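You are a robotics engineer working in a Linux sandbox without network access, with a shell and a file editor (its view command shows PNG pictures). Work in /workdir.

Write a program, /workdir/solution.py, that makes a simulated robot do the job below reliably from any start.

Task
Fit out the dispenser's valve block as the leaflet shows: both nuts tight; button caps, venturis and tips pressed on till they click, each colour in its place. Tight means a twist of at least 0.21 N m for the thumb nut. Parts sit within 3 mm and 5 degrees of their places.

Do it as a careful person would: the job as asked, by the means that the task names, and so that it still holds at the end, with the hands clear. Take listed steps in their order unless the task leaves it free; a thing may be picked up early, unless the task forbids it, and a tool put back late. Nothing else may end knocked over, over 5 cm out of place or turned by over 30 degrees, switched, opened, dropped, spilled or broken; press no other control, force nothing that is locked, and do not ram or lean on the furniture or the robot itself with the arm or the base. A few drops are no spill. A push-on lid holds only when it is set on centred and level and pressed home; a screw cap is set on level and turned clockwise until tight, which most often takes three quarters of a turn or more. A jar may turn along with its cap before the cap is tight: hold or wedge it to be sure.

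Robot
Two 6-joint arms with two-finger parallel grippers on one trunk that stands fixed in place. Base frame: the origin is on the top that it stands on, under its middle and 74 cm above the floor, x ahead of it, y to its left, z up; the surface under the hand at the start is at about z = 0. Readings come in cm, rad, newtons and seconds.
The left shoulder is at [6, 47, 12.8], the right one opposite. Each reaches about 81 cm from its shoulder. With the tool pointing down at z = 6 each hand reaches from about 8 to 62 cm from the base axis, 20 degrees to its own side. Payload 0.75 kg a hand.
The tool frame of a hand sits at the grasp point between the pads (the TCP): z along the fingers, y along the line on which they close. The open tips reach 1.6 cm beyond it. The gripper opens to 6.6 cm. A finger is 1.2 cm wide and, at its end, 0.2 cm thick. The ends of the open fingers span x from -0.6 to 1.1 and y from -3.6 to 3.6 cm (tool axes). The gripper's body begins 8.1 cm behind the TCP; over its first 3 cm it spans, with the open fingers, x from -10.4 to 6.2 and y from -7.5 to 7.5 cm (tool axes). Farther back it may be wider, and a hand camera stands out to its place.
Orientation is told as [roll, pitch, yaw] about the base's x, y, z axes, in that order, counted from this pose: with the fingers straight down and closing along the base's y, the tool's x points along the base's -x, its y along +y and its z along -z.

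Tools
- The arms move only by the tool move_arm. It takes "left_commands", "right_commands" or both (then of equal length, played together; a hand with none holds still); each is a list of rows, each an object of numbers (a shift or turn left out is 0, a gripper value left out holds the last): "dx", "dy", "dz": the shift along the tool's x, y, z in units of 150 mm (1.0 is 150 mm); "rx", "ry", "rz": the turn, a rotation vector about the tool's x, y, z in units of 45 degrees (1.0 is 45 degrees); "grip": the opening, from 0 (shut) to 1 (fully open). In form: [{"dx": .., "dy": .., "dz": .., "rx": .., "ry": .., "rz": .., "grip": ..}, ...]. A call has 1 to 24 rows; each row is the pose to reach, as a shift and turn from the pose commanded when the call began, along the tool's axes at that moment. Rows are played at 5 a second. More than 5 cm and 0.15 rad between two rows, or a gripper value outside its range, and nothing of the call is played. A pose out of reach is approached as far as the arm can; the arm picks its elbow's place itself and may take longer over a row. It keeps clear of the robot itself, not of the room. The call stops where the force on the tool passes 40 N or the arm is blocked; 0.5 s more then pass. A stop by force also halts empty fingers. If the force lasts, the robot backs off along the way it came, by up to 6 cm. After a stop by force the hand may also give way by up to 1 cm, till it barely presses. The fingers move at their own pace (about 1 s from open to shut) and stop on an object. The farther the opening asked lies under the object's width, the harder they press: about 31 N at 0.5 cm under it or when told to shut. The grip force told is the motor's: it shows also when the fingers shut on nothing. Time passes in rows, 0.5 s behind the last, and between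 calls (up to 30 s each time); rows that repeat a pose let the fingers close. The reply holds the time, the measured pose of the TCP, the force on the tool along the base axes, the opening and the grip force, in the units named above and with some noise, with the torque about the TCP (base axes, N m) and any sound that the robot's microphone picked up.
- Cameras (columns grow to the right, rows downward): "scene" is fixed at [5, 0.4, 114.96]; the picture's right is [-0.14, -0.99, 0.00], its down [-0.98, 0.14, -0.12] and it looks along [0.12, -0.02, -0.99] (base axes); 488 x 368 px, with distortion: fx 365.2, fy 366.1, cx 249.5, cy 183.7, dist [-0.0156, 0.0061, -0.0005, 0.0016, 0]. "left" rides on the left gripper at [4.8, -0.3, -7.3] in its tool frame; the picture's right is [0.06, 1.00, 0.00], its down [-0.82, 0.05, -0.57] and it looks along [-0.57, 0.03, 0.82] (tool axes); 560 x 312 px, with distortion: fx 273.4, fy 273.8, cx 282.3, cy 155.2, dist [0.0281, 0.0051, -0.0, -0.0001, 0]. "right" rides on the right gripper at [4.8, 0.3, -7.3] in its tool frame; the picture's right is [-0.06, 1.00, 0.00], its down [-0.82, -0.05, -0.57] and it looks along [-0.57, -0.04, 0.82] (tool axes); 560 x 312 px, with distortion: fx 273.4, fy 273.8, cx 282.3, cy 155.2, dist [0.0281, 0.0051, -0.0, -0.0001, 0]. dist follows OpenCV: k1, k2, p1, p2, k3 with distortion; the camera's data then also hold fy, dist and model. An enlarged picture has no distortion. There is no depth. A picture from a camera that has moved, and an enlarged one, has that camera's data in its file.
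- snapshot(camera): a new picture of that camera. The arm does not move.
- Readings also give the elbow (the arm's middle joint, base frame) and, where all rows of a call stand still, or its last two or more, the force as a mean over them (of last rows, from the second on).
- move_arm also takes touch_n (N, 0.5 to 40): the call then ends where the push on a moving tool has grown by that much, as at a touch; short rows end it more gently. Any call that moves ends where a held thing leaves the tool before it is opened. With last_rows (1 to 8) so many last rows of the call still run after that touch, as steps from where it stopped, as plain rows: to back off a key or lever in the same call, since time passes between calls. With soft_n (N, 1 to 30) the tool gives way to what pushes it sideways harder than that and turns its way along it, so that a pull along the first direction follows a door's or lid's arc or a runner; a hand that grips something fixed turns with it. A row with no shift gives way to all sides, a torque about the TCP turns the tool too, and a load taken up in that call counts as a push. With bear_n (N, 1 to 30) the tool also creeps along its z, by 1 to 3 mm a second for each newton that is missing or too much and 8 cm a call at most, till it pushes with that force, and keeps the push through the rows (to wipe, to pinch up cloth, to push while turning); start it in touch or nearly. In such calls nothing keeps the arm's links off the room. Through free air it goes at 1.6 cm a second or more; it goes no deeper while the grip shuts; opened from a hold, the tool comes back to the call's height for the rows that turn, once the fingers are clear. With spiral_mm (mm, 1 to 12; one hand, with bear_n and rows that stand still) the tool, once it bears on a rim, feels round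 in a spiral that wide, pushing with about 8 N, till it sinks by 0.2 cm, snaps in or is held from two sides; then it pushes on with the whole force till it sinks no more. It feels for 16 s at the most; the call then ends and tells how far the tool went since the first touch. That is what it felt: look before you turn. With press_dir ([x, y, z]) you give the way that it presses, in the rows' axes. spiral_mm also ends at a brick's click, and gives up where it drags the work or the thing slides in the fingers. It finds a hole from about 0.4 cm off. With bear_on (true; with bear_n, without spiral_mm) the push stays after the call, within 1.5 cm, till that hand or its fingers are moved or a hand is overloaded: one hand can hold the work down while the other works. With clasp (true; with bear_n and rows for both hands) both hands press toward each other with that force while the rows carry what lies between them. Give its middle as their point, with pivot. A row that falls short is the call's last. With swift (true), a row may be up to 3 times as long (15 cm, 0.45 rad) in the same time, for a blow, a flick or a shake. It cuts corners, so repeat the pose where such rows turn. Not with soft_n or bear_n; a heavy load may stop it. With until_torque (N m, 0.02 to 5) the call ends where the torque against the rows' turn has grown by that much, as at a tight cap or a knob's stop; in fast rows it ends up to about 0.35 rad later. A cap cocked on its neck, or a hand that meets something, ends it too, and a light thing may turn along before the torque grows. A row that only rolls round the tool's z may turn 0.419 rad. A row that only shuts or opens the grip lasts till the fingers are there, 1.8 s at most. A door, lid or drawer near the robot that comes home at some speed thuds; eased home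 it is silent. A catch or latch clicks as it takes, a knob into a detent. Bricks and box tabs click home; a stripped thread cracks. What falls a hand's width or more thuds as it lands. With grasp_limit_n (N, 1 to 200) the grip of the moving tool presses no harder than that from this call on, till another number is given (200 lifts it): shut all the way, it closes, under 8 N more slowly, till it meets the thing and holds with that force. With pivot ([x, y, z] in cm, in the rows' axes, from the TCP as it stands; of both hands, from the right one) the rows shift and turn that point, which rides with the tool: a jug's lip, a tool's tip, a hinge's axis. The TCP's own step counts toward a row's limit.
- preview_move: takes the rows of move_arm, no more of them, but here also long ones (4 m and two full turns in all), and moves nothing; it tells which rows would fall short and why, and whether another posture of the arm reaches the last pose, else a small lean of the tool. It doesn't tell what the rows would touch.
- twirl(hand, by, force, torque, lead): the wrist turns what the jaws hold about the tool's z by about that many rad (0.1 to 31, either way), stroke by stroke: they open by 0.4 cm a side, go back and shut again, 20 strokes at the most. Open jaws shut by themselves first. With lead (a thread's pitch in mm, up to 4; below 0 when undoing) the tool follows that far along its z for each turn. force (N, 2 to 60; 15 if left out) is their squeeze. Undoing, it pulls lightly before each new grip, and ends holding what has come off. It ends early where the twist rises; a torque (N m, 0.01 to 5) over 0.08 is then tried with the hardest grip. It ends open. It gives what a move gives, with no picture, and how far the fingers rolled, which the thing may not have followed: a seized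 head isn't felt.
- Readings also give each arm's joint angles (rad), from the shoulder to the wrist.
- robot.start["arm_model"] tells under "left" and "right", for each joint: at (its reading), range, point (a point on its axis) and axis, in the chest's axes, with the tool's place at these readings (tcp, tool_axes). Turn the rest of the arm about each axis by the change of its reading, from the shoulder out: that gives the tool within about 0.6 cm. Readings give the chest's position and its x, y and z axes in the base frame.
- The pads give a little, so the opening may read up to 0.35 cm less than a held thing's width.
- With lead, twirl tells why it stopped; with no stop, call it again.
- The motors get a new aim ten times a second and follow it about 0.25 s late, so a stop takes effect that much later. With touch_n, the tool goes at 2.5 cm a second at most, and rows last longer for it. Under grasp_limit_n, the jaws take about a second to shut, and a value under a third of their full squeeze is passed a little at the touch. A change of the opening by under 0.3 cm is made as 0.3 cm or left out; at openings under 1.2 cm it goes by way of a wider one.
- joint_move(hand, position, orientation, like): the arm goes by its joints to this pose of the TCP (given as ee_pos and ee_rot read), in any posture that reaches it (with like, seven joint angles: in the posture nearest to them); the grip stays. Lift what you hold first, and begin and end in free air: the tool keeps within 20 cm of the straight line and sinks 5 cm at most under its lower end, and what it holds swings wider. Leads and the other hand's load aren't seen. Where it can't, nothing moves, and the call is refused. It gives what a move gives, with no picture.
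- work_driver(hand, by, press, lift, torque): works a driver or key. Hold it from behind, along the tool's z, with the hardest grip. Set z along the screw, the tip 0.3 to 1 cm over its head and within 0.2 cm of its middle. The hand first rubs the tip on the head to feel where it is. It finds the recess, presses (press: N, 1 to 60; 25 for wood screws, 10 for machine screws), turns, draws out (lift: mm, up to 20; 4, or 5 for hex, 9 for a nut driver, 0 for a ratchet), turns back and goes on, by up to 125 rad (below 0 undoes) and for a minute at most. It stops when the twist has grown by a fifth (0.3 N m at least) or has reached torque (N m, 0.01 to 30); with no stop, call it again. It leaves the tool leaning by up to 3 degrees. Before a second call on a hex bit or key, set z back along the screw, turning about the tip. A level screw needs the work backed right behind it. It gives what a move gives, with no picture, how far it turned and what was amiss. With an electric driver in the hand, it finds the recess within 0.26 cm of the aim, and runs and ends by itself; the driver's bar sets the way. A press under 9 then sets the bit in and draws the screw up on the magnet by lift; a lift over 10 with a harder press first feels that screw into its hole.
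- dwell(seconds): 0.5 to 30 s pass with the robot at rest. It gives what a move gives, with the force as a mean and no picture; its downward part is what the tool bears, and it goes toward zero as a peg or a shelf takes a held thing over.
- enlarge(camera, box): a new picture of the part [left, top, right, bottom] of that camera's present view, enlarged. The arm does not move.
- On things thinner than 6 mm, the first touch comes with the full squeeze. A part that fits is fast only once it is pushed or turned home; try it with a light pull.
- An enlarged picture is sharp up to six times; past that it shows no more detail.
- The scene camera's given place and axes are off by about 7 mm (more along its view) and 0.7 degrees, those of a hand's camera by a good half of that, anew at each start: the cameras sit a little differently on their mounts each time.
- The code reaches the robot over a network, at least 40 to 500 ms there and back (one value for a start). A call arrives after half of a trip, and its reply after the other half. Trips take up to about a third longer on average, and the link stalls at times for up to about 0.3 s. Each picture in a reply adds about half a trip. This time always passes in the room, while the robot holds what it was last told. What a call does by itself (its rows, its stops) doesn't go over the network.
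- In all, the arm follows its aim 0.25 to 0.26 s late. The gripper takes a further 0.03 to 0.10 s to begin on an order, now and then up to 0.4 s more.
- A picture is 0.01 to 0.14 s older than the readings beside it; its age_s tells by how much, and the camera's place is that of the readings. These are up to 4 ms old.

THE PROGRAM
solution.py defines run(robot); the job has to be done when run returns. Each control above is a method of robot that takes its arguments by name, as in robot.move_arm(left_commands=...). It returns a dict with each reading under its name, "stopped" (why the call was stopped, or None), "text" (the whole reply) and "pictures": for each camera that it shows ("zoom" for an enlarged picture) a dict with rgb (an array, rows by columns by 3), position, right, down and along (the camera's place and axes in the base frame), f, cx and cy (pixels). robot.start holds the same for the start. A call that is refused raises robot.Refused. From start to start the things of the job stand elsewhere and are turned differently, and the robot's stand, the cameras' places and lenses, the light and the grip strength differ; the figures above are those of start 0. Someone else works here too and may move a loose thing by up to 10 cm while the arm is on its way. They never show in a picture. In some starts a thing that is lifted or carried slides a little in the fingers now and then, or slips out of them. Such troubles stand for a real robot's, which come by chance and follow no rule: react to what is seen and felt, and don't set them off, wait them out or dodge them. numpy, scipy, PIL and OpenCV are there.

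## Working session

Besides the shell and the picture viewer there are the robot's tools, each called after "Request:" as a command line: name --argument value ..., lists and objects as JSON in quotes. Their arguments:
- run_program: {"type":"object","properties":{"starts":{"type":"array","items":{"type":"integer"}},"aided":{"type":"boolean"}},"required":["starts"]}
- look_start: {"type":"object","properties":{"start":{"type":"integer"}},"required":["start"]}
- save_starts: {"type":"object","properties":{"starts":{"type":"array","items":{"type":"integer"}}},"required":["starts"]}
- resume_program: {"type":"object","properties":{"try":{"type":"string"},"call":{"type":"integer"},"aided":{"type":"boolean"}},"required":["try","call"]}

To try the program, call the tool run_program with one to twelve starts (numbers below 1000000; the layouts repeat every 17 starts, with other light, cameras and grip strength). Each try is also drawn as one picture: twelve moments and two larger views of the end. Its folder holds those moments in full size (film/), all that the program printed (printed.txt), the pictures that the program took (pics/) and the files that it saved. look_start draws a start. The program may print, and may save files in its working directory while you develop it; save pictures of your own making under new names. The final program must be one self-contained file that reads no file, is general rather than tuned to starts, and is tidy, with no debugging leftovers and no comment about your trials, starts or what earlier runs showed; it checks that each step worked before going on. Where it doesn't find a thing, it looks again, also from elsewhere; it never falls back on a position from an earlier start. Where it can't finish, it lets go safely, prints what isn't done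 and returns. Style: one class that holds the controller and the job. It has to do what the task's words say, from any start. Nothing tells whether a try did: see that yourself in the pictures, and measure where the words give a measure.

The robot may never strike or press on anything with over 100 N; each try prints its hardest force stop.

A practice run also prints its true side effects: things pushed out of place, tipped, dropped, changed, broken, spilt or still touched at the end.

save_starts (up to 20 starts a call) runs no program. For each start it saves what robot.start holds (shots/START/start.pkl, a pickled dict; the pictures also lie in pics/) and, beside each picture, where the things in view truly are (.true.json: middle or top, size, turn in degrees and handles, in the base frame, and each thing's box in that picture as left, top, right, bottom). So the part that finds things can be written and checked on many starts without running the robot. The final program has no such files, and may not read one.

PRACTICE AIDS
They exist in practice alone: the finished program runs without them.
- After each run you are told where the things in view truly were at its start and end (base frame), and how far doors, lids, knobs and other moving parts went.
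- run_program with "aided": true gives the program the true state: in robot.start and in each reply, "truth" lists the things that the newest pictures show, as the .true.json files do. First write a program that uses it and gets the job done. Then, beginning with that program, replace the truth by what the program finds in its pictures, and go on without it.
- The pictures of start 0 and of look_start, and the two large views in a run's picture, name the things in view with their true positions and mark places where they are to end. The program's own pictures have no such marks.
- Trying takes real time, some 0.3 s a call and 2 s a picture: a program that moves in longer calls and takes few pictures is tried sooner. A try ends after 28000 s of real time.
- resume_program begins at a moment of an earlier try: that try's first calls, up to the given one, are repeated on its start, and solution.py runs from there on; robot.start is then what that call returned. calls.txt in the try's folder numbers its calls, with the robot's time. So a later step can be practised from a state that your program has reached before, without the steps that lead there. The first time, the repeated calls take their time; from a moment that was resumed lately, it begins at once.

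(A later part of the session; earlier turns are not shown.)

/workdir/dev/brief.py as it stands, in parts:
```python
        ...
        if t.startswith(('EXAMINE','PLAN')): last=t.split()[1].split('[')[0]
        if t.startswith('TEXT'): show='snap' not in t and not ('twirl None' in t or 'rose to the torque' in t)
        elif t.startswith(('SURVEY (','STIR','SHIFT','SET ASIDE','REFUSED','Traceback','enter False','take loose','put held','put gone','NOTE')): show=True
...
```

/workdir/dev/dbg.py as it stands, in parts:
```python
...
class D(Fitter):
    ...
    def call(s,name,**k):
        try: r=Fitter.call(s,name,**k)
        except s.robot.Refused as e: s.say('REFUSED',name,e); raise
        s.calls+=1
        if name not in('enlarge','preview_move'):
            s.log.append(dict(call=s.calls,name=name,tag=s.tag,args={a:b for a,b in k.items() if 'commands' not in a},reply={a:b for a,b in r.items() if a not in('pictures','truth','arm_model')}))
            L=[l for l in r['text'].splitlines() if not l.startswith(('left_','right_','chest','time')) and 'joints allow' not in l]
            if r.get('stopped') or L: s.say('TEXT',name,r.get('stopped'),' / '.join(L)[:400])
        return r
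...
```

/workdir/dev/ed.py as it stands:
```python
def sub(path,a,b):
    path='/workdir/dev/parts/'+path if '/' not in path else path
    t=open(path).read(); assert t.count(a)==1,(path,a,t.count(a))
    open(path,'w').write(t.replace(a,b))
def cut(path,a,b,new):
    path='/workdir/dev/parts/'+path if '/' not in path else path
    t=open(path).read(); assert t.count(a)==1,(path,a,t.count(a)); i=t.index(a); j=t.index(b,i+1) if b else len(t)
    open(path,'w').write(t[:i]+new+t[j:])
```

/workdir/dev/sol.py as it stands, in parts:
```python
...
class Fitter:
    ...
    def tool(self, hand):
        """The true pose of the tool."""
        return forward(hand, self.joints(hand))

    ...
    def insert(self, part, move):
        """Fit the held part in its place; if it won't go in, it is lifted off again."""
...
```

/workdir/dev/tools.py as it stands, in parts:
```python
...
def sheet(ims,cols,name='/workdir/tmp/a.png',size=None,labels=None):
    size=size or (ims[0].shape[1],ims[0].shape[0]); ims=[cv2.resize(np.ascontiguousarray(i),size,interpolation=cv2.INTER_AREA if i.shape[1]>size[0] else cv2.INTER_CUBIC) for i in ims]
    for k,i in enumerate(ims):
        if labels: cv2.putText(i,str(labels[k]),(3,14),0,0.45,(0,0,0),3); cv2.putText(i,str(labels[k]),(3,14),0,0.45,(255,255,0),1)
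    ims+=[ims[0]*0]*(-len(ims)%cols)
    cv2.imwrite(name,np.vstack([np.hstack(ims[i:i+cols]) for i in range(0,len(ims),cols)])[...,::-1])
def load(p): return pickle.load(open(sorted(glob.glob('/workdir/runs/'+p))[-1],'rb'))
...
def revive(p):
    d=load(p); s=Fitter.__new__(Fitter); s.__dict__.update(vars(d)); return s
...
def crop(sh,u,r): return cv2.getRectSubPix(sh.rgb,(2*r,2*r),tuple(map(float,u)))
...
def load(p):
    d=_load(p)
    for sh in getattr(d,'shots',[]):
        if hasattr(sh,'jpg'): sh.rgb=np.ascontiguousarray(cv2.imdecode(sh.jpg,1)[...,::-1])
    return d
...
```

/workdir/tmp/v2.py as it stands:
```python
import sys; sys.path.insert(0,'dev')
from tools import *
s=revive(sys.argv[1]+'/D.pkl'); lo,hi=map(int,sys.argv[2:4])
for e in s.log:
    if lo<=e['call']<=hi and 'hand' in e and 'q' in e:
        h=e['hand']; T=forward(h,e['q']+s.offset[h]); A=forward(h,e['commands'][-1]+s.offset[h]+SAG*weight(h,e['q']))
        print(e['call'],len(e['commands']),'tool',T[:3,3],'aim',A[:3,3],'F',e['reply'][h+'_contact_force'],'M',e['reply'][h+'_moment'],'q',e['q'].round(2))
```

```bash
cd /workdir && python dev/brief.py 026_start7 026_start8 | cut -c1-170 | head -120
```

```text
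== 026_start7
54  SURVEY () {}
124  surveyed 2 True 22
129  revise - ['venturi/black[46.1 38.1 1.1]L-105:0.67'] + ['venturi/black[46. 38.3 1.1]L-90:0.73']
354  identify False cap/red[ 40.4 -33.2 0.9]^:0.49 [0. 0. 0.] [0.0]
397 cap/blue STIR 0.26-> [ 0.01 -0.07 -0.51] [1.5, 3.6, 2.6]
563 venturi/black STIR 0.13-> [-0.08 0.12 -0.38] [1.8, -2.9, -1.8]
627 venturi/black in hand [0.66, 0.51, 0.62, 0.48, 0.41] [ 0.26 -0.02 -0.34] [ 0.46 2.57 -0.06] w 2.16
630 venturi/black in hand [0.57, 0.47, 0.7, 0.4, 0.6] [-0.08 0.04 -0.04] [ 0.16 -18.32 0.05] w 2.16
633 venturi/black in hand [0.66, 0.78] [-0.14 -0.03 -0.07] [-0.41 12.31 -0.07] w 2.16
636 venturi/black in hand [0.69, 0.63, 0.58, 0.48, 0.63] [ 0.11 -0.04 0.05] [ 0.69 2.14 -0.05] w 2.16
647 venturi/black STIR 0.67-> [-0.53 -0.16 0.3 ] [-3.4, 2.8, 7.8]
648 venturi/black STIR 0.30-> [-0.55 -0.13 -0.11] [-3.0, 0.7, 1.6]
660  identify False nut/black[44.9 36.5 3.2]L0:0.51 [0. 0. 0.] [0.4, 0.41, 0.44, 0.43, 0.44, 0.52]
714 venturi/black STIR 0.33-> [0.01 0.06 0.09] [-2.8, 5.7, -2.4]
715 venturi/black STIR 0.09-> [-0. 0.02 -0.18] [1.5, -2.9, 0.4]
902 tip/orange TEXT move_arm stopped in row 6 (right hand): the force on the tool passed its limit at 49 N (the readings are from after the stop); the commanded pose is n
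903 tip/orange TEXT move_arm None stops so far: 1, the hardest at 49 N
904 tip/orange TEXT move_arm None stops so far: 1, the hardest at 49 N
904 tip/orange take loose [0.85] [0.08 0.06 0.01] w 4.38 1.7 [-4.6, -5.2, 10.3]
905 tip/orange TEXT move_arm None stops so far: 1, the hardest at 49 N
906 tip/orange TEXT joint_move None stops so far: 1, the hardest at 49 N
907 tip/orange TEXT move_arm None stops so far: 1, the hardest at 49 N
908 tip/orange TEXT move_arm None stops so far: 1, the hardest at 49 N
911 tip/orange TEXT move_arm None stops so far: 1, the hardest at 49 N
914 tip/orange TEXT move_arm stopped in row 6 (right hand): the force on the tool passed its limit at 44 N (the readings are from after the stop); the commanded pose is n
915 tip/orange TEXT move_arm None stops so far: 2, the hardest at 49 N
916 tip/orange TEXT move_arm None stops so far: 2, the hardest at 49 N
916 tip/orange take loose [0.98] [0.04 0.03 0.04] w 4.3 0.1 [0.5, 0.4, 0.6]
917 tip/orange TEXT move_arm None stops so far: 2, the hardest at 49 N
918 tip/orange TEXT joint_move None stops so far: 2, the hardest at 49 N
919 tip/orange TEXT move_arm None stops so far: 2, the hardest at 49 N
922 tip/orange TEXT move_arm None stops so far: 2, the hardest at 49 N
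923 tip/orange TEXT move_arm None stops so far: 2, the hardest at 49 N
926 tip/orange TEXT move_arm None stops so far: 2, the hardest at 49 N
927 tip/orange TEXT move_arm None stops so far: 2, the hardest at 49 N
928 tip/orange TEXT move_arm None stops so far: 2, the hardest at 49 N
929 tip/orange TEXT move_arm None stops so far: 2, the hardest at 49 N
930 tip/orange TEXT move_arm None stops so far: 2, the hardest at 49 N
931 tip/orange TEXT move_arm None stops so far: 2, the hardest at 49 N
932 tip/orange TEXT move_arm None stops so far: 2, the hardest at 49 N
935 tip/orange TEXT move_arm None stops so far: 2, the hardest at 49 N
936 tip/orange TEXT move_arm None stops so far: 2, the hardest at 49 N
937 tip/orange TEXT move_arm None stops so far: 2, the hardest at 49 N
938 tip/orange TEXT move_arm None stops so far: 2, the hardest at 49 N
941 tip/orange TEXT move_arm None stops so far: 2, the hardest at 49 N
942 tip/orange TEXT move_arm None stops so far: 2, the hardest at 49 N
943 tip/orange TEXT move_arm None stops so far: 2, the hardest at 49 N
946 tip/orange TEXT move_arm None stops so far: 2, the hardest at 49 N
949 tip/orange TEXT move_arm None stops so far: 2, the hardest at 49 N
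950 tip/orange TEXT move_arm None stops so far: 2, the hardest at 49 N
951 tip/orange TEXT move_arm None stops so far: 2, the hardest at 49 N
952 tip/orange TEXT move_arm None stops so far: 2, the hardest at 49 N
953 tip/orange TEXT move_arm None stops so far: 2, the hardest at 49 N
954 tip/orange TEXT move_arm None stops so far: 2, the hardest at 49 N
955 tip/orange TEXT move_arm None stops so far: 2, the hardest at 49 N
958 tip/orange TEXT move_arm None stops so far: 2, the hardest at 49 N
959 tip/orange TEXT move_arm None stops so far: 2, the hardest at 49 N
960 tip/orange TEXT move_arm None stops so far: 2, the hardest at 49 N
961 tip/orange TEXT move_arm None stops so far: 2, the hardest at 49 N
964 tip/orange TEXT move_arm None stops so far: 2, the hardest at 49 N
967 tip/orange TEXT move_arm None stops so far: 2, the hardest at 49 N
968 tip/orange TEXT move_arm None stops so far: 2, the hardest at 49 N
969 tip/orange TEXT move_arm None stops so far: 2, the hardest at 49 N
970 tip/orange TEXT move_arm None stops so far: 2, the hardest at 49 N
971 tip/orange TEXT move_arm None stops so far: 2, the hardest at 49 N
974 tip/orange TEXT move_arm None stops so far: 2, the hardest at 49 N
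975 tip/orange TEXT move_arm None stops so far: 2, the hardest at 49 N
976 tip/orange TEXT move_arm None stops so far: 2, the hardest at 49 N
977 tip/orange TEXT move_arm None stops so far: 2, the hardest at 49 N
980 tip/orange TEXT move_arm None stops so far: 2, the hardest at 49 N
983 tip/orange TEXT move_arm None stops so far: 2, the hardest at 49 N
984 tip/orange TEXT move_arm None stops so far: 2, the hardest at 49 N
985 tip/orange TEXT move_arm None stops so far: 2, the hardest at 49 N
986 tip/orange TEXT move_arm None stops so far: 2, the hardest at 49 N
987 tip/orange TEXT move_arm None stops so far: 2, the hardest at 49 N
990 tip/orange TEXT move_arm None stops so far: 2, the hardest at 49 N
991 tip/orange TEXT move_arm None stops so far: 2, the hardest at 49 N
992 tip/orange TEXT move_arm None stops so far: 2, the hardest at 49 N
995 tip/orange TEXT move_arm None stops so far: 2, the hardest at 49 N
996 tip/orange TEXT move_arm None stops so far: 2, the hardest at 49 N
998 tip/orange TEXT move_arm None stops so far: 2, the hardest at 49 N
999 tip/orange TEXT move_arm None stops so far: 2, the hardest at 49 N
1000 tip/orange TEXT move_arm None stops so far: 2, the hardest at 49 N
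1003 tip/orange TEXT move_arm None stops so far: 2, the hardest at 49 N
1003  END real 860 [ done 19 {'take': 37, 'put': 16, 'exam': 23}
== 026_start8
53  SURVEY () {}
182  surveyed 2 True 22
203 strainer/pale STIR 0.12-> [-0.04 0.05 -0.3 ] [0.1, -0.5, -0.8]
236  identify False strainer/pale[ 7.3 11.4 1.1]L-45:0.45 [0. 0. 0.] [0.25, 0.18, 0.24, 0.18, 0.17, 0.14]
263  revise - ['strainer/pale[ 7.3 11.4 1.1]L-45:0.45'] + []
263  SURVEY () {'place': array([ 7.29, 11.38, 1.15]), 'radius': 13}
272  SURVEY (32, 0.1) {}
350 strainer/pale STIR 0.06-> [ 0.01 0.14 -0.58] [-1.9, 3.3, -1.7]
385  revise - ['nut/black[ 37.9 -46.4 2.6]^:0.53'] + []
419 nut/black TEXT move_arm None right hand out of reach, approached as far as the arm can: row 8 (row 8: the arm would meet the robot's body; short by 3.3 cm and 0.0 rad
419 nut/black take loose [] [0. 0. 0.] w 4.09 0.0 [0.2, -0.1, 1.6]
424 nut/black take loose [0.43] [0. 0. 0.] w 4.09 0.1 [0.1, -0.7, -0.1]
428  revise - ['nut/black[ 20.9 -51.9 0.8]^:0.77'] + []
428  identify False nut/black[ 21.6 -52.5 2.5]^:0.63 [0. 0. 0.] [0.46, 0.49, 0.45]
431  identify False nut/black[ 21.6 -52.5 2.5]^:0.63 [0. 0. 0.] [0.36, 0.47, 0.38]
431  identify False venturi/black[ 15.6 -50.9 1.1]L45:0.58 [0. 0. 0.] [0.45, 0.43, 0.37, 0.37, 0.38, 0.38]
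431  identify False nut/black[ 21.4 -52.1 0.8]^:0.53 [0. 0. 0.] [0.5, 0.48, 0.46]
431  SURVEY () {'place': array([ 21.58, -52.45, 2.54]), 'radius': 13}
442  identify False nut/black[ 21. -52.1 0.8]^:0.76 [0. 0. 0.] [0.55, 0.36, 0.51]
442  identify False nut/black[ 21.2 -52.4 2.6]^:0.70 [0. 0. 0.] [0.43, 0.4, 0.37]
446 nut/black TEXT move_arm None right hand out of reach, approached as far as the arm can: row 11 (row 11: the arm would meet the robot's body; short by 1.5 cm and 0.0 r
446 nut/black take loose [] [0. 0. 0.] w 4.09 0.1 [0.7, -0.2, 1.6]
451 nut/black take loose [0.37] [0. 0. 0.] w 4.09 0.0 [0.7, 0.5, -0.9]
454  identify False nut/black[ 20.8 -52.2 2.6]^:0.70 [0. 0. 0.] [0.48, 0.44, 0.43]
455 nut/black TEXT move_arm None right hand out of reach, approached as far as the arm can: row 16 (row 16: the arm would meet the robot's body; short by 2.3 cm and 0.0 r
455 nut/black take loose [] [0. 0. 0.] w 4.09 0.1 [0.2, -0.9, 1.7]
460  identify False nut/black[ 21.3 -52.4 2.6]^:0.70 [0. 0. 0.] [0.55, 0.41, 0.49]
463 nut/black take loose [0.4] [0. 0. 0.] w 4.09 0.0 [-1.3, 0.8, 0.4]
466  identify False nut/black[ 21.3 -51.6 2.6]^:0.70 [0. 0. 0.] [0.49, 0.49, 0.5]
466  identify False venturi/black[ 15.1 -51.9 1.1]L30:0.51 [0. 0. 0.] [0.41, 0.46, 0.42, 0.35, 0.37, 0.35]
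468 nut/black TEXT move_arm None right hand out of reach, approached as far as the arm can: row 6 (row 6: the arm would meet the robot's body; short by 1.0 cm and 0.0 rad
468 nut/black take loose [] [0. 0. 0.] w 4.09 0.1 [0.5, -0.2, 1.7]
474 nut/black TEXT move_arm None right hand out of reach, approached as far as the arm can: row 11 (row 11: the arm would meet the robot's body; short by 2.5 cm and 0.0 r
```

```bash
cd /workdir && python - <<'E'
import sys; sys.path.insert(0,'dev')
from ed import *
sub('/workdir/dev/dbg.py',"and 'joints allow' not in l]","and 'joints allow' not in l and 'stops so far' not in l]")
sub('/workdir/dev/brief.py',"show='snap' not in t and","show='snap' not in t and 'None stops so far' not in t and")
E
awk -F'[][ ]' '$2>=270 && $2<=380' runs/026_start15/log.txt | grep -v 'block\|nudge\|revise' | cut -c1-170; grep -c twirl runs/026_start15/log.txt; grep twirl runs/026_start15/log.txt | sed -n '8,24p' | cut -c1-130
```

```text
[270 466] take held [0.93] [-0.04 -0.07 -0.  ] w 2.51 28.8 [2.5, 2.4, -1.0]
[273 470]  in hand [0.97] [-0.04  0.05 -0.02] [-0.   -1.2   0.01] w 2.51
[276 472]  in hand [0.97] [ 0. -0.  0.] [-0.06  0.08  0.04] w 2.51
[278 475]  push 4 [0.02 0.01 0.  ] [-1.1, -0.2, 2.3] 2.51
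[278 475] enter True 0.75
[279 536] TEXT twirl None fingers rolled: 14.312 / strokes: 6
[280 599] TEXT twirl None fingers rolled: 15.708 / strokes: 6
[281 647] TEXT twirl the twist at the wrist rose to the torque asked for fingers rolled: 8.133 / strokes: 5 / stopped: the twist at the wrist rose to the torque asked for
[284 650]  let go [-1.4, -0.1, -0.2] [ 31.79 -15.94   8.23] [ 0.43  0.92 56.99]
[286 650]  on seat 0.86 216 -0.0
[286 650] EXAMINE nut/black[ 33.  -49.2   0.8]^:0.79
[291 657]  identify True nut/black[ 32.8 -49.    0.7]^:0.79 [-0.15  0.18 -0.03] [0.76, 0.76, 0.75]
[291 657] PLAN nut/black[ 32.8 -49.    0.7]^:0.79 right 4.6 15 15 open 4.1 [14. -2.  0.] [0. 0. 1.] None 0.1s
[297 665] take held [0.8] [-0.   -0.01 -0.01] w 2.5 28.5 [-1.0, 0.3, -2.5]
[301 672]  in hand [0.8] [-0.08  0.06 -0.04] [-0.02 -4.64  0.39] w 2.5
[301 672] put held False [0.8] [ 18.83 -47.06  -0.04]
[301 672] PLAN nut/black[ 32.8 -49.1   0.7]^:0.79 right 4.3 20 20 open 2.8 [14. -2.  0.] [0. 0. 1.] None 0.1s
[304 674]  in hand [0.8] [-0.  0. -0.] [ 0.05 -0.16 -0.21] w 2.5
[308 680]  let go [1.3, 0.9, 5.5] [14.05 -2.02  0.01] [ 0.02  0.04 57.  ]
[310 680] put loose True [0.85] [-0.08 -0.02 -0.01]
[310 680] PLAN nut/black[13.9 -2.   0.7]^:0.79 left 2.4 23 22 open 4.1 [42. 14.  0.] [0. 0. 1.] None 0.1s
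[320 700] take held [0.75] [-0.    0.05 -0.02] w 2.5 29.3 [0.3, 1.4, -1.5]
[323 705]  in hand [0.83] [ 0.05 -0.05  0.03] [ 0.24  2.85 -0.2 ] w 2.5
[323 705] put held False [0.83] [-28.08 -15.97  -0.02]
[323 705] PLAN nut/black[13.9 -2.   0.7]^:0.79 left 1.7 20 20 open 2.8 [42. 14.  0.] [0. 0. 1.] None 0.1s
[326 707]  in hand [0.82] [ 0.   -0.01  0.  ] [0.23 0.15 0.08] w 2.5
[330 714]  let go [-1.4, 1.2, -0.2] [42.04 14.03  0.26] [-0.06  0.24 57.  ]
[332 714] put loose True [0.84] [ 0.09  0.11 -0.03]
[332 714] PLAN nut/black[42.1 14.1  0.7]^:0.79 left 0.0 0 0 open 4.1 [31.55 13.28  7.68] [0. 0. 1.] 0 0.1s
[338 722] take held [0.73] [-0.02 -0.   -0.12] w 2.5 28.9 [-1.3, 0.5, -2.1]
[341 725]  in hand [0.66, 0.65, 0.66, 0.45, 0.39] [-0.02 -0.06 -0.01] [-0.02 -0.91  0.09] w 2.5
[346 731]  in hand [0.65, 0.66, 0.66, 0.58, 0.4] [-0. -0. -0.] [ 0.03 -0.04  0.04] w 2.5
[348 735]  push 4 [ 0.03 -0.08  0.03] [0.3, -0.8, 0.4] 2.5
[348 735] enter True 0.78
[349 798] TEXT twirl None fingers rolled: 19.199 / strokes: 7
[350 859] TEXT twirl None fingers rolled: 15.882 / strokes: 6
[351 920] TEXT twirl None fingers rolled: 15.708 / strokes: 6
[354 924]  let go [1.0, -1.6, -0.7] [31.76 13.09  8.27] [ 1.41 -0.65 56.98]
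[356 924]  on seat 0.46 221 0.11
[356 924] EXAMINE nut/black[31.5 13.2  8.6]^:0.79
[361 929]  identify True nut/black[31.5 13.2  8.6]^:0.79 [-0.   -0.    0.01] [0.66, 0.57, 0.65]
[361 929] PLAN nut/black[31.5 13.2  8.6]^:0.79 left 0.0 1 0 open 4.1 [31.55 13.28  7.68] [0. 0. 1.] 0 0.0s
[367 938] take held [0.53] [0. 0. 0.] w 2.5 28.5 [-0.7, 0.4, -0.7]
[370 940]  in hand [0.7, 0.61, 0.7, 0.56, 0.49] [ 0.04 -0.01  0.02] [0.11 1.83 0.66] w 2.5
[372 944]  push 4 [ 0.06 -0.03 -0.13] [0.3, 0.6, 0.3] 2.5
[372 944] enter True 0.62
[373 991] TEXT twirl the grip shut on nothing fingers rolled: 6.632 / strokes: 3 / stopped: the grip shut on nothing
[376 995]  let go [-0.5, -0.3, 1.6] [31.52 13.18  8.48] [ 3.92 -0.61 56.86]
[378 995]  on seat 0.64 161 -0.23
[378 995] PLAN nut/black[31.5 13.3  8.2]^:0.79 left 0.0 0 0 open 4.1 [31.55 13.28  7.68] [0. 0. 1.] 0 0.0s
52
[399 1082] TEXT twirl None fingers rolled: 19.199 / strokes: 7
[400 1143] TEXT twirl None fingers rolled: 15.882 / strokes: 6
[401 1205] TEXT twirl None fingers rolled: 15.708 / strokes: 6
[420 1258] TEXT twirl the grip shut on nothing fingers rolled: 3.665 / strokes: 2 / stopped: the grip shut on nothing
[485 1394] TEXT twirl None fingers rolled: 19.199 / strokes: 7
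[486 1454] TEXT twirl None fingers rolled: 15.882 / strokes: 6
[487 1515] TEXT twirl None fingers rolled: 15.708 / strokes: 6
[509 1556] TEXT twirl the grip shut on nothing fingers rolled: 0.0 / strokes: 0 / stopped: the grip shut on nothing
[528 1638] TEXT twirl None fingers rolled: 19.199 / strokes: 7
[529 1698] TEXT twirl None fingers rolled: 15.882 / strokes: 6
[530 1760] TEXT twirl None fingers rolled: 15.708 / strokes: 6
[561 1808] TEXT twirl the grip shut on nothing fingers rolled: 0.0 / strokes: 0 / stopped: the grip shut on nothing
[587 1898] TEXT twirl None fingers rolled: 19.199 / strokes: 7
[588 1959] TEXT twirl None fingers rolled: 15.882 / strokes: 6
[589 2020] TEXT twirl None fingers rolled: 15.708 / strokes: 6
[611 2101] TEXT twirl the grip shut on nothing fingers rolled: 9.774 / strokes: 4 / stopped: the grip shut on nothing
[635 2190] TEXT twirl None fingers rolled: 19.199 / strokes: 7
```

```bash
cd /workdir && python dev/tools.py 026_start15 340 372
```

```text
(no output)
```

View /workdir/tmp/a.png

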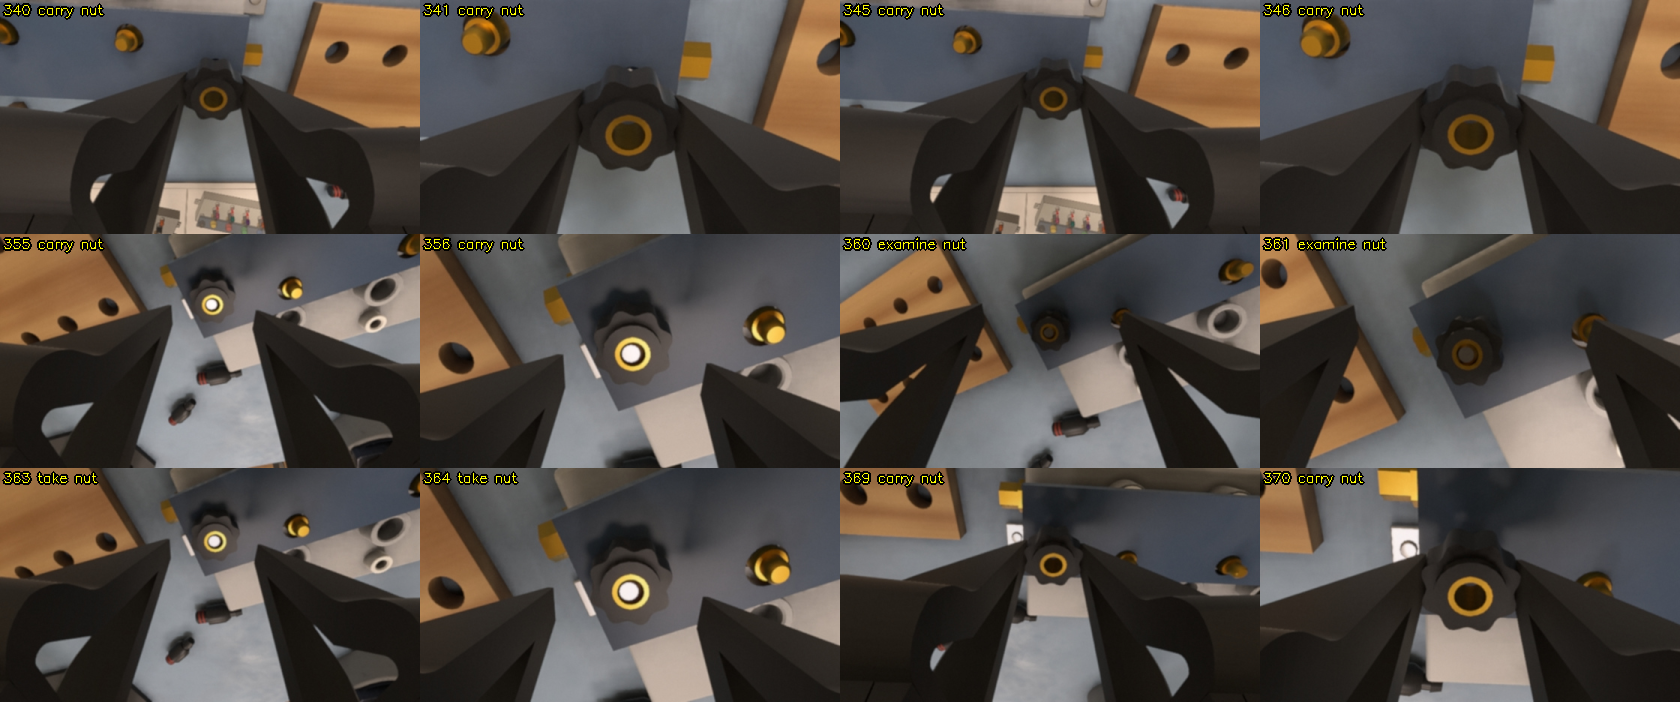

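```bash
cd /workdir && cat > tmp/v1.py <<'E'
import sys; sys.path.insert(0,'dev')
from tools import *
s=revive('026_start15/D.pkl')
last=None
for sh in s.shots:
    if 272<sh.call<540 and sh.f<400 and sh.hand=='left':
        T=[(t['centre'],t['yaw'],t['tilt']) for t in sh.truth if 'nut' in t['name'] and t['centre'][1]>5 and t['centre'][2]>5]
        if T: print(sh.call,T, sh.tool[:3,3].round(2))
for e in s.log:
    if e['name']=='twirl' and e['call']<402:
        h=e['args']['hand']; r=e['reply']; print(e['call'],h,r[h+'_ee_pos'],r[h+'_ee_rot'],r[h+'_contact_force'],r[h+'_moment'],r[h+'_width'],r[h+'_joint angles'])
print([t for t in sh.truth if 'nut' in t['name']][:1])
E
python tmp/v1.py; ls runs/026_start15; grep -n twirl runs/026_start15/calls.txt | head -8
```

```text
279 right [32.17, -16.07, 10.26] [-0.003, -0.004, -1.736] [1.3, 0.4, -0.6] [0.02, 0.01, -0.03] 5.93 [0.867, 0.225, 0.0, 1.702, 0.002, 1.22, 2.604]
280 right [32.09, -15.81, 10.08] [-0.003, 0.0, -1.718] [0.1, 0.1, 0.2] [0.01, 0.05, 0.01] 3.94 [0.873, 0.229, 0.0, 1.703, 0.003, 1.211, 2.587]
281 right [32.4, -16.1, 10.07] [-0.007, 0.005, -0.464] [-1.4, -0.1, -0.2] [0.06, -0.1, -0.01] 3.97 [0.862, 0.234, 0.0, 1.696, 0.003, 1.22, 1.323]
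349 left [32.0, 12.38, 10.15] [0.021, 0.021, 2.829] [0.8, -1.9, 0.9] [0.07, 0.03, 0.03] 3.92 [0.923, 0.291, 0.0, 1.607, 0.005, 1.211, -2.532]
350 left [31.81, 12.53, 10.16] [0.014, 0.018, 2.679] [0.0, 1.0, 0.1] [0.0, 0.02, 0.02] 3.92 [0.925, 0.29, 0.0, 1.613, 0.005, 1.218, -2.681]
351 left [31.97, 12.45, 10.23] [0.012, 0.023, 2.714] [1.0, -1.6, -0.7] [0.05, 0.03, 0.01] 3.92 [0.927, 0.29, 0.0, 1.609, 0.0, 1.216, -2.644]
373 left [32.11, 12.44, 10.39] [-0.026, 0.002, -0.344] [-0.5, -0.3, 1.6] [0.06, 0.05, 0.04] 1.76 [0.915, 0.3, 0.0, 1.588, 0.024, 1.241, 0.562]
399 left [31.95, 12.61, 9.99] [0.016, 0.005, 2.826] [0.4, -0.2, 1.4] [0.01, 0.01, 0.02] 3.94 [0.92, 0.297, 0.0, 1.606, 0.009, 1.225, -2.541]
400 left [31.92, 12.57, 10.08] [0.013, 0.005, 2.67] [-1.2, 2.6, -0.6] [-0.04, -0.05, -0.01] 3.92 [0.922, 0.298, 0.0, 1.602, 0.01, 1.232, -2.697]
401 left [31.92, 12.59, 10.13] [0.012, 0.007, 2.697] [0.5, -1.0, 0.0] [0.02, 0.01, 0.01] 3.92 [0.922, 0.297, 0.0, 1.602, 0.007, 1.23, -2.667]
[]
D.pkl
calls.txt
cp118.pkl
cp145.pkl
cp169.pkl
cp193.pkl
cp230.pkl
cp260.pkl
cp286.pkl
cp356.pkl
cp448.pkl
cp492.pkl
cp535.pkl
cp566.pkl
cp594.pkl
cp642.pkl
cp695.pkl
cp717.pkl
cp744.pkl
cp787.pkl
cp811.pkl
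cp864.pkl
cp916.pkl
film
film.png
log.txt
pics
printed.txt
solution.py
279:279 536.5 s twirl
280:280 599.0 s twirl
281:281 646.6 s twirl
349:349 798.4 s twirl
350:350 859.2 s twirl
351:351 920.2 s twirl
373:373 991.2 s twirl
399:399 1082.4 s twirl
```

```bash
cd /workdir && cat > tmp/v1.py <<'E'
import sys; sys.path.insert(0,'dev')
from tools import *
s=revive('026_start15/D.pkl')
S=[sh for sh in s.shots if sh.call in (264,273,286,291,301,310,323,332,341,356,378,392)]
def c(sh):
    g=cv2.GaussianBlur(((sh.rgb[...,0].astype(int)-sh.rgb[...,2])>40).astype(np.float32),(0,0),9)*np.exp(-((np.arange(560)-280)/120)**2)[None]*np.exp(-((np.arange(312)-160)/90)**2)[:,None]
    return (255*(crop(sh,(280,156),110)/255)**0.6).astype(np.uint8)
sheet([c(sh) for sh in S],4,size=(400,400),labels=[sh.call for sh in S])
for sh in S: print(sh.call,len(sh.truth),[(t['centre'],t['yaw'],t['tilt']) for t in sh.truth if 'nut' in t['name']])
E
python tmp/v1.py; ls shots/15/pics; python -c "
import json,glob
for f in glob.glob('/workdir/shots/15/pics/*.true.json'):
    d=json.load(open(f)); d=d if isinstance(d,list) else d.get('things',d)
    print(f,len(d),[t for t in d if 'nut' in str(t)])"
```

```text
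264 16 []
273 16 []
286 16 []
291 16 []
301 16 []
310 16 []
323 16 []
332 16 []
341 16 []
356 16 []
378 16 []
392 16 []
000_left.json
000_left.png
000_left.true.json
000_right.json
000_right.png
000_right.true.json
000_scene.json
000_scene.png
000_scene.true.json
/workdir/shots/15/pics/000_scene.true.json 16 []
/workdir/shots/15/pics/000_right.true.json 16 []
/workdir/shots/15/pics/000_left.true.json 16 []
```

View /workdir/tmp/a.png

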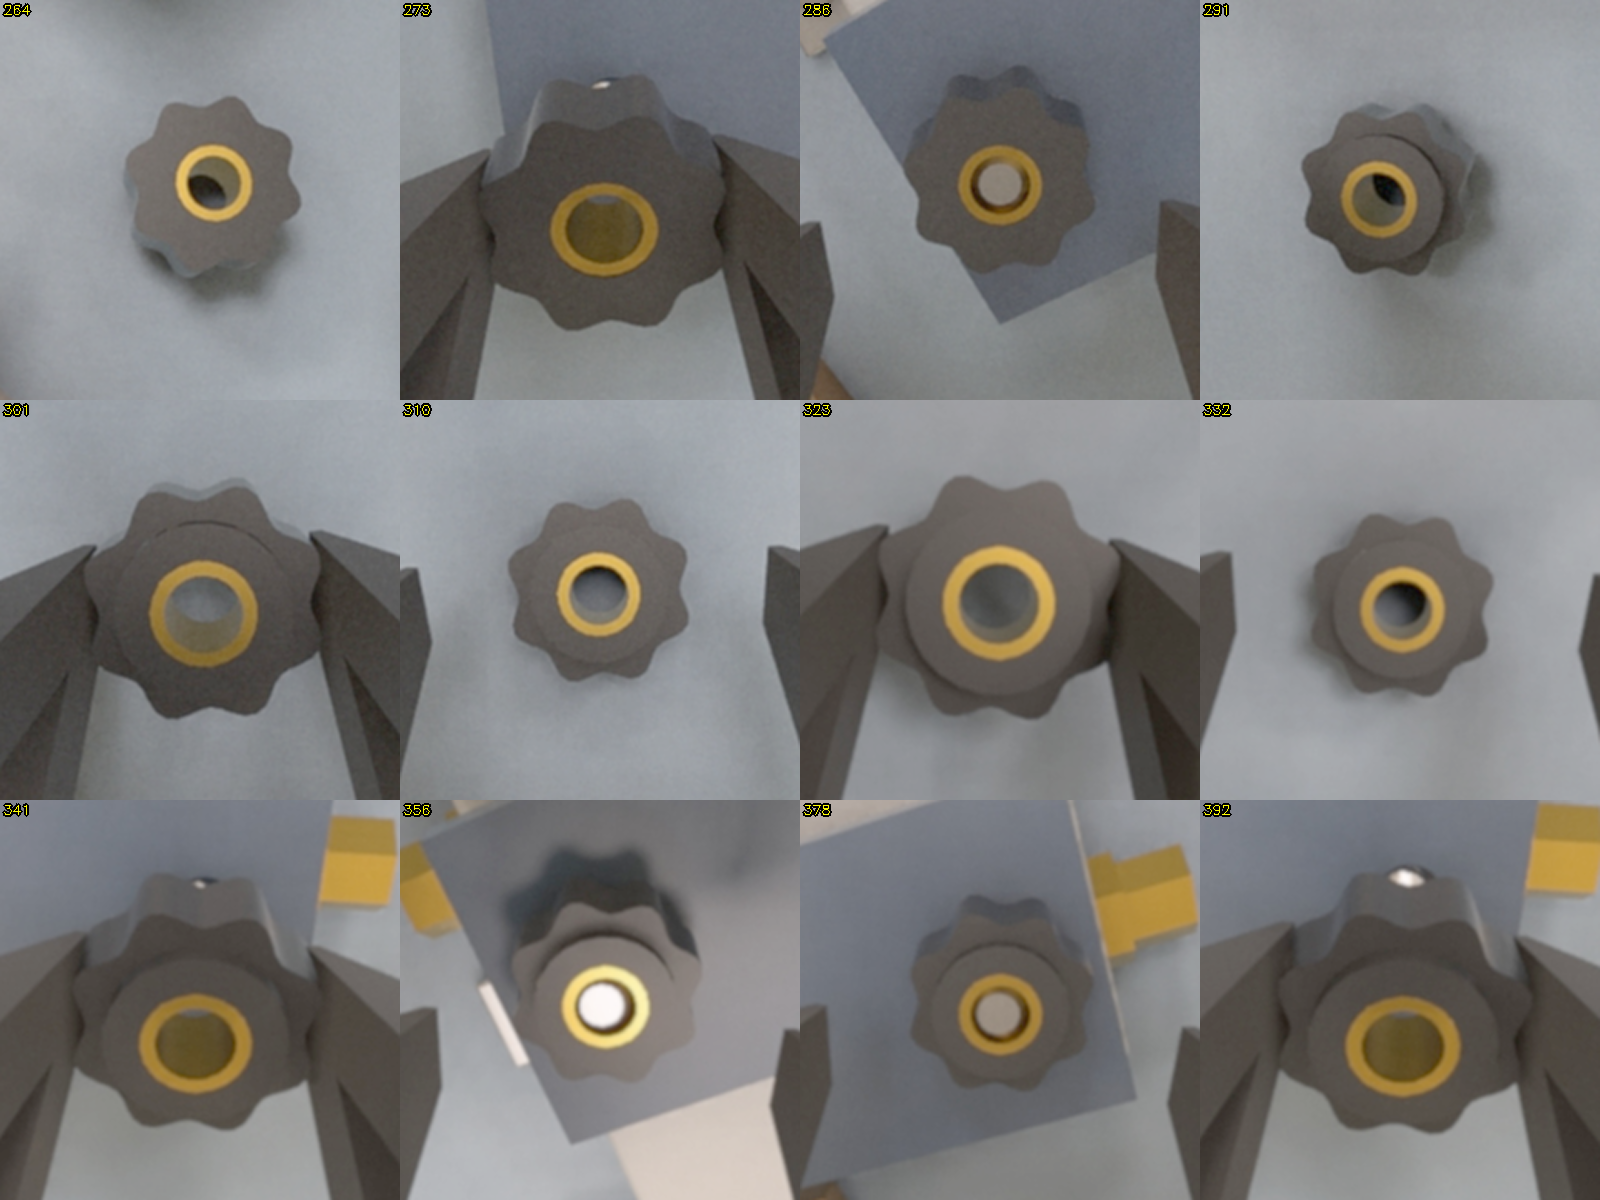

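```bash
cd /workdir; awk -F'[][ ]' '$2>=890 && $2<=935' runs/026_start7/log.txt | grep -v 'block\|revise\|None stops' | cut -c1-170; python tmp/v2.py 026_start7 899 904;python tmp/v2.py 026_start7 911 915; python dev/tools.py 026_start7 895 925; python dev/brief.py 026_start8 | tail -n +40 | cut -c1-150 | grep -v 'identify False' | tail -42
```

```text
[891 1722]  let go [0.5, 0.2, 6.2] [23.6   0.25  4.03] [-0.04 -0.37 57.  ]
[893 1722]  on seat 0.64 84 0.06
[893 1722] EXAMINE tip/orange[36.1 -9.3  0.8]L90:0.83
[897 1731]  identify True tip/orange[36.2 -9.4  0.8]L89:0.83 [ 0.07 -0.08  0.02] [0.82, 0.81, 0.8, 0.58, 0.56, 0.59]
[897 1731] PLAN tip/orange[36.2 -9.4  0.8]L89:0.83 right 13.8 15 30 open 4.3 [15.06  5.06  0.75] [-0.71 -0.71  0.  ] None 0.3s
[902 1743] TEXT move_arm stopped in row 6 (right hand): the force on the tool passed its limit at 49 N (the readings are from after the stop); the commanded pose is now t
[904 1745] take loose [0.85] [0.08 0.06 0.01] w 4.38 1.7 [-4.6, -5.2, 10.3]
[904 1745] EXAMINE tip/orange[36.3 -9.3  0.8]L89:0.83
[910 1756]  identify True tip/orange[36.2 -9.4  0.8]L89:0.83 [-0.04 -0.07  0.02] [0.92, 0.92, 0.92, 0.6, 0.56, 0.49]
[910 1756] PLAN tip/orange[36.2 -9.4  0.8]L89:0.83 right 13.6 30 30 open 4.3 [12.94  2.94  0.75] [0.71 0.71 0.  ] None 0.3s
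[914 1762] TEXT move_arm stopped in row 6 (right hand): the force on the tool passed its limit at 44 N (the readings are from after the stop); the commanded pose is now t
[916 1764] take loose [0.98] [0.04 0.03 0.04] w 4.3 0.1 [0.5, 0.4, 0.6]
[916 1764] EXAMINE tip/orange[36.3 -9.4  0.8]L88:0.83
[921 1770]  identify True tip/orange[36.3 -9.4  0.8]L89:0.83 [-0.01 -0.03  0.01] [0.96, 0.96, 0.96, 0.61, 0.61, 0.61]
[921 1770] PLAN tip/orange[36.3 -9.4  0.8]L89:0.83 right 14.5 45 30 open 4.3 [15.06  5.06  0.75] [-0.71 -0.71  0.  ] None 0.4s
[928 1785]  nudge 0.11->0.08 in 2
[930 1788] take held [0.91] [0.07 0.09 0.01] w 2.9 23.4 [-3.8, -2.4, -0.1]
[934 1795]  in hand [0.96] [0.02 0.04 0.01] [-0.17  0.05 -0.91] w 2.9
899 37 tool [36.875 -9.305  5.399] aim [36.669 -9.289  4.4  ] F [-1.0, -1.4, 12.5] M [-0.33, 0.27, 0.02] q [0.79 0.65 1.2  0.22 1.46 0.83]
902 8 tool [36.904 -9.345  5.428] aim [36.749 -9.233  1.916] F [-2.5, -3.1, -0.2] M [0.08, 0.01, -0.03] q [0.79 0.65 1.21 0.22 1.45 0.84]
904 3 tool [36.894 -9.265  5.388] aim [36.751 -9.229  4.408] F [-4.6, -5.2, 10.3] M [-0.22, 0.16, -0.06] q [0.79 0.66 1.19 0.22 1.47 0.83]
911 14 tool [36.584 -9.354  5.385] aim [36.413 -9.294  4.559] F [2.2, -1.3, 8.5] M [-0.22, 0.06, 0.08] q [ 0.73  0.81  0.99  0.39  1.73 -2.35]
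914 8 tool [36.722 -9.384  5.391] aim [36.454 -9.273  2.107] F [-1.8, -3.0, -0.2] M [0.08, -0.07, -0.05] q [ 0.72  0.8   1.    0.4   1.71 -2.33]
687 cap/blue take loose [0.43] [0. 0. 0.] w 3.89 0.0 [-3.5, -4.3, -0.3]
695 cap/blue take loose [0.39] [0. 0. 0.] w 3.89 0.0 [4.9, 6.5, 0.4]
703 cap/blue take loose [0.38] [0. 0. 0.] w 3.89 0.1 [-2.4, -2.7, -0.8]
711 cap/blue take loose [0.25] [0. 0. 0.] w 3.3 0.0 [-1.0, 1.1, -0.7]
719 cap/blue take loose [0.39] [0. 0. 0.] w 3.89 0.1 [0.4, 0.1, -0.4]
726 cap/blue take loose [0.32] [0. 0. 0.] w 3.91 0.0 [-0.5, 0.7, 0.5]
733 cap/blue take loose [0.31] [0. 0. 0.] w 3.0 0.1 [-1.3, 1.1, -1.1]
739 cap/blue take loose [0.36] [0. 0. 0.] w 3.0 0.1 [0.1, 0.6, -0.4]
758 cap/blue take loose [0.46] [0. 0. 0.] w 3.07 0.1 [4.0, 7.1, 0.0]
767 cap/blue take loose [0.35] [0. 0. 0.] w 3.07 0.0 [0.3, 1.6, 0.3]
774 cap/blue take loose [0.27] [0. 0. 0.] w 3.0 0.0 [-0.8, 1.6, -0.3]
790 cap/blue in hand [0.47, 0.68, 0.35, 0.7, 0.36] [-0.13 0.05 -0.07] [-0.01 14.86 -0.12] w 2.48
790 cap/blue put held False [0.36] [ 0.46 -0.18 -0.16]
793 cap/blue in hand [0.7, 0.66, 0.59, 0.64, 0.46] [-0.22 -0.01 0.38] [0.09 3.29 0.27] w 2.48
808 cap/blue take loose [0.3] [0. 0. 0.] w 3.91 0.0 [-0.2, 0.2, -0.4]
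815 cap/blue take loose [0.28] [0. 0. 0.] w 3.91 0.0 [-2.5, 1.4, -1.8]
825 cap/blue take loose [0.35] [0. 0. 0.] w 3.91 0.1 [-0.8, 0.0, -0.2]
833 cap/blue take loose [0.34] [0. 0. 0.] w 3.28 0.0 [1.4, 2.4, -0.6]
842 cap/blue take loose [0.35] [0. 0. 0.] w 3.91 0.0 [4.3, -3.2, -1.2]
857 cap/blue in hand [0.51, 0.52, 0.49, 0.77, 0.46] [ 0.42 0.18 -0.4 ] [ 0.1 38.33 0.06] w 2.48
857 cap/blue put held False [0.46] [ 0.46 0.06 -0.14]
857  PLAN cap/blue[34.5 4.1 1.2]L33:0.77 NONE 0.4s
857 cap/blue SET ASIDE
866  revise - ['cap/blue[34.1 4.2 1.5]L90:0.77'] + ['cap/blue[34.1 3.6 0.9]^:0.89']
919 venturi/black in hand [0.58, 0.58, 0.56, 0.47, 0.71] [0.18 0.01 0.09] [ 0.33 -27.77 0.04] w 2.16
923 venturi/black in hand [0.42, 0.54, 0.56, 0.59, 0.33] [-0.32 0.09 -0.1 ] [-0.23 23.55 -0.02] w 2.16
927 venturi/black in hand [0.56, 0.61, 0.58, 0.45, 0.49] [-0. 0.01 0. ] [-1.16 12.68 0.17] w 2.16
930 venturi/black in hand [0.79] [-0.17 -0.01 -0.1 ] [ 0.5 -7.45 -0.07] w 2.16
957 venturi/black STIR 0.08-> [-0.12 0.02 -0.35] [-0.8, 0.7, -0.6]
972  PLAN venturi/black[ 2.1 25.6 1.2]L-145:0.83 NONE 0.4s
1078 venturi/black STIR 0.12-> [-0.02 -0.01 -0.21] [1.4, 2.6, 0.7]
1094  SURVEY (32, 0.1) {}
1154  revise - ['nut/black[ 21.5 -52.1 2.6]^:0.70', 'strainer/pale[ 17.7 -41.2 1.4]^:0.64'] + ['venturi/black[ 60.8 -67.8 1.1]L15:0.68', 'venturi/blac
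1154  PLAN venturi/black[ 2.1 25.6 1.2]L-145:0.83 NONE 0.3s
1169 venturi/black TEXT move_arm stopped in row 18 (left hand): the force on the tool passed its limit at 40 N (the readings are from after the stop);
1171  revise - ['venturi/black[33.5 1.8 1.1]L180:0.68'] + []
1178  SURVEY (24, 0.4) {}
1263  revise - ['strainer/pale[ 14.7 -64.9 1.4]^:0.67'] + ['strainer/pale[ 7.2 -64.4 1.4]^:0.61', 'venturi/black[ 15.1 -51.9 1.1]L30:0.60', 'venturi/b
1263  PLAN venturi/black[ 2.1 25.6 1.2]L-145:0.83 NONE 0.3s
1263 venturi/black REFUSED move_arm row 1 steps farther than a row can; nothing moved
1263 venturi/black REFUSED move_arm row 1 steps farther than a row can; nothing moved
1263  END real 1091 done 14 {'take': 53, 'put': 10, 'exam': 60}
```

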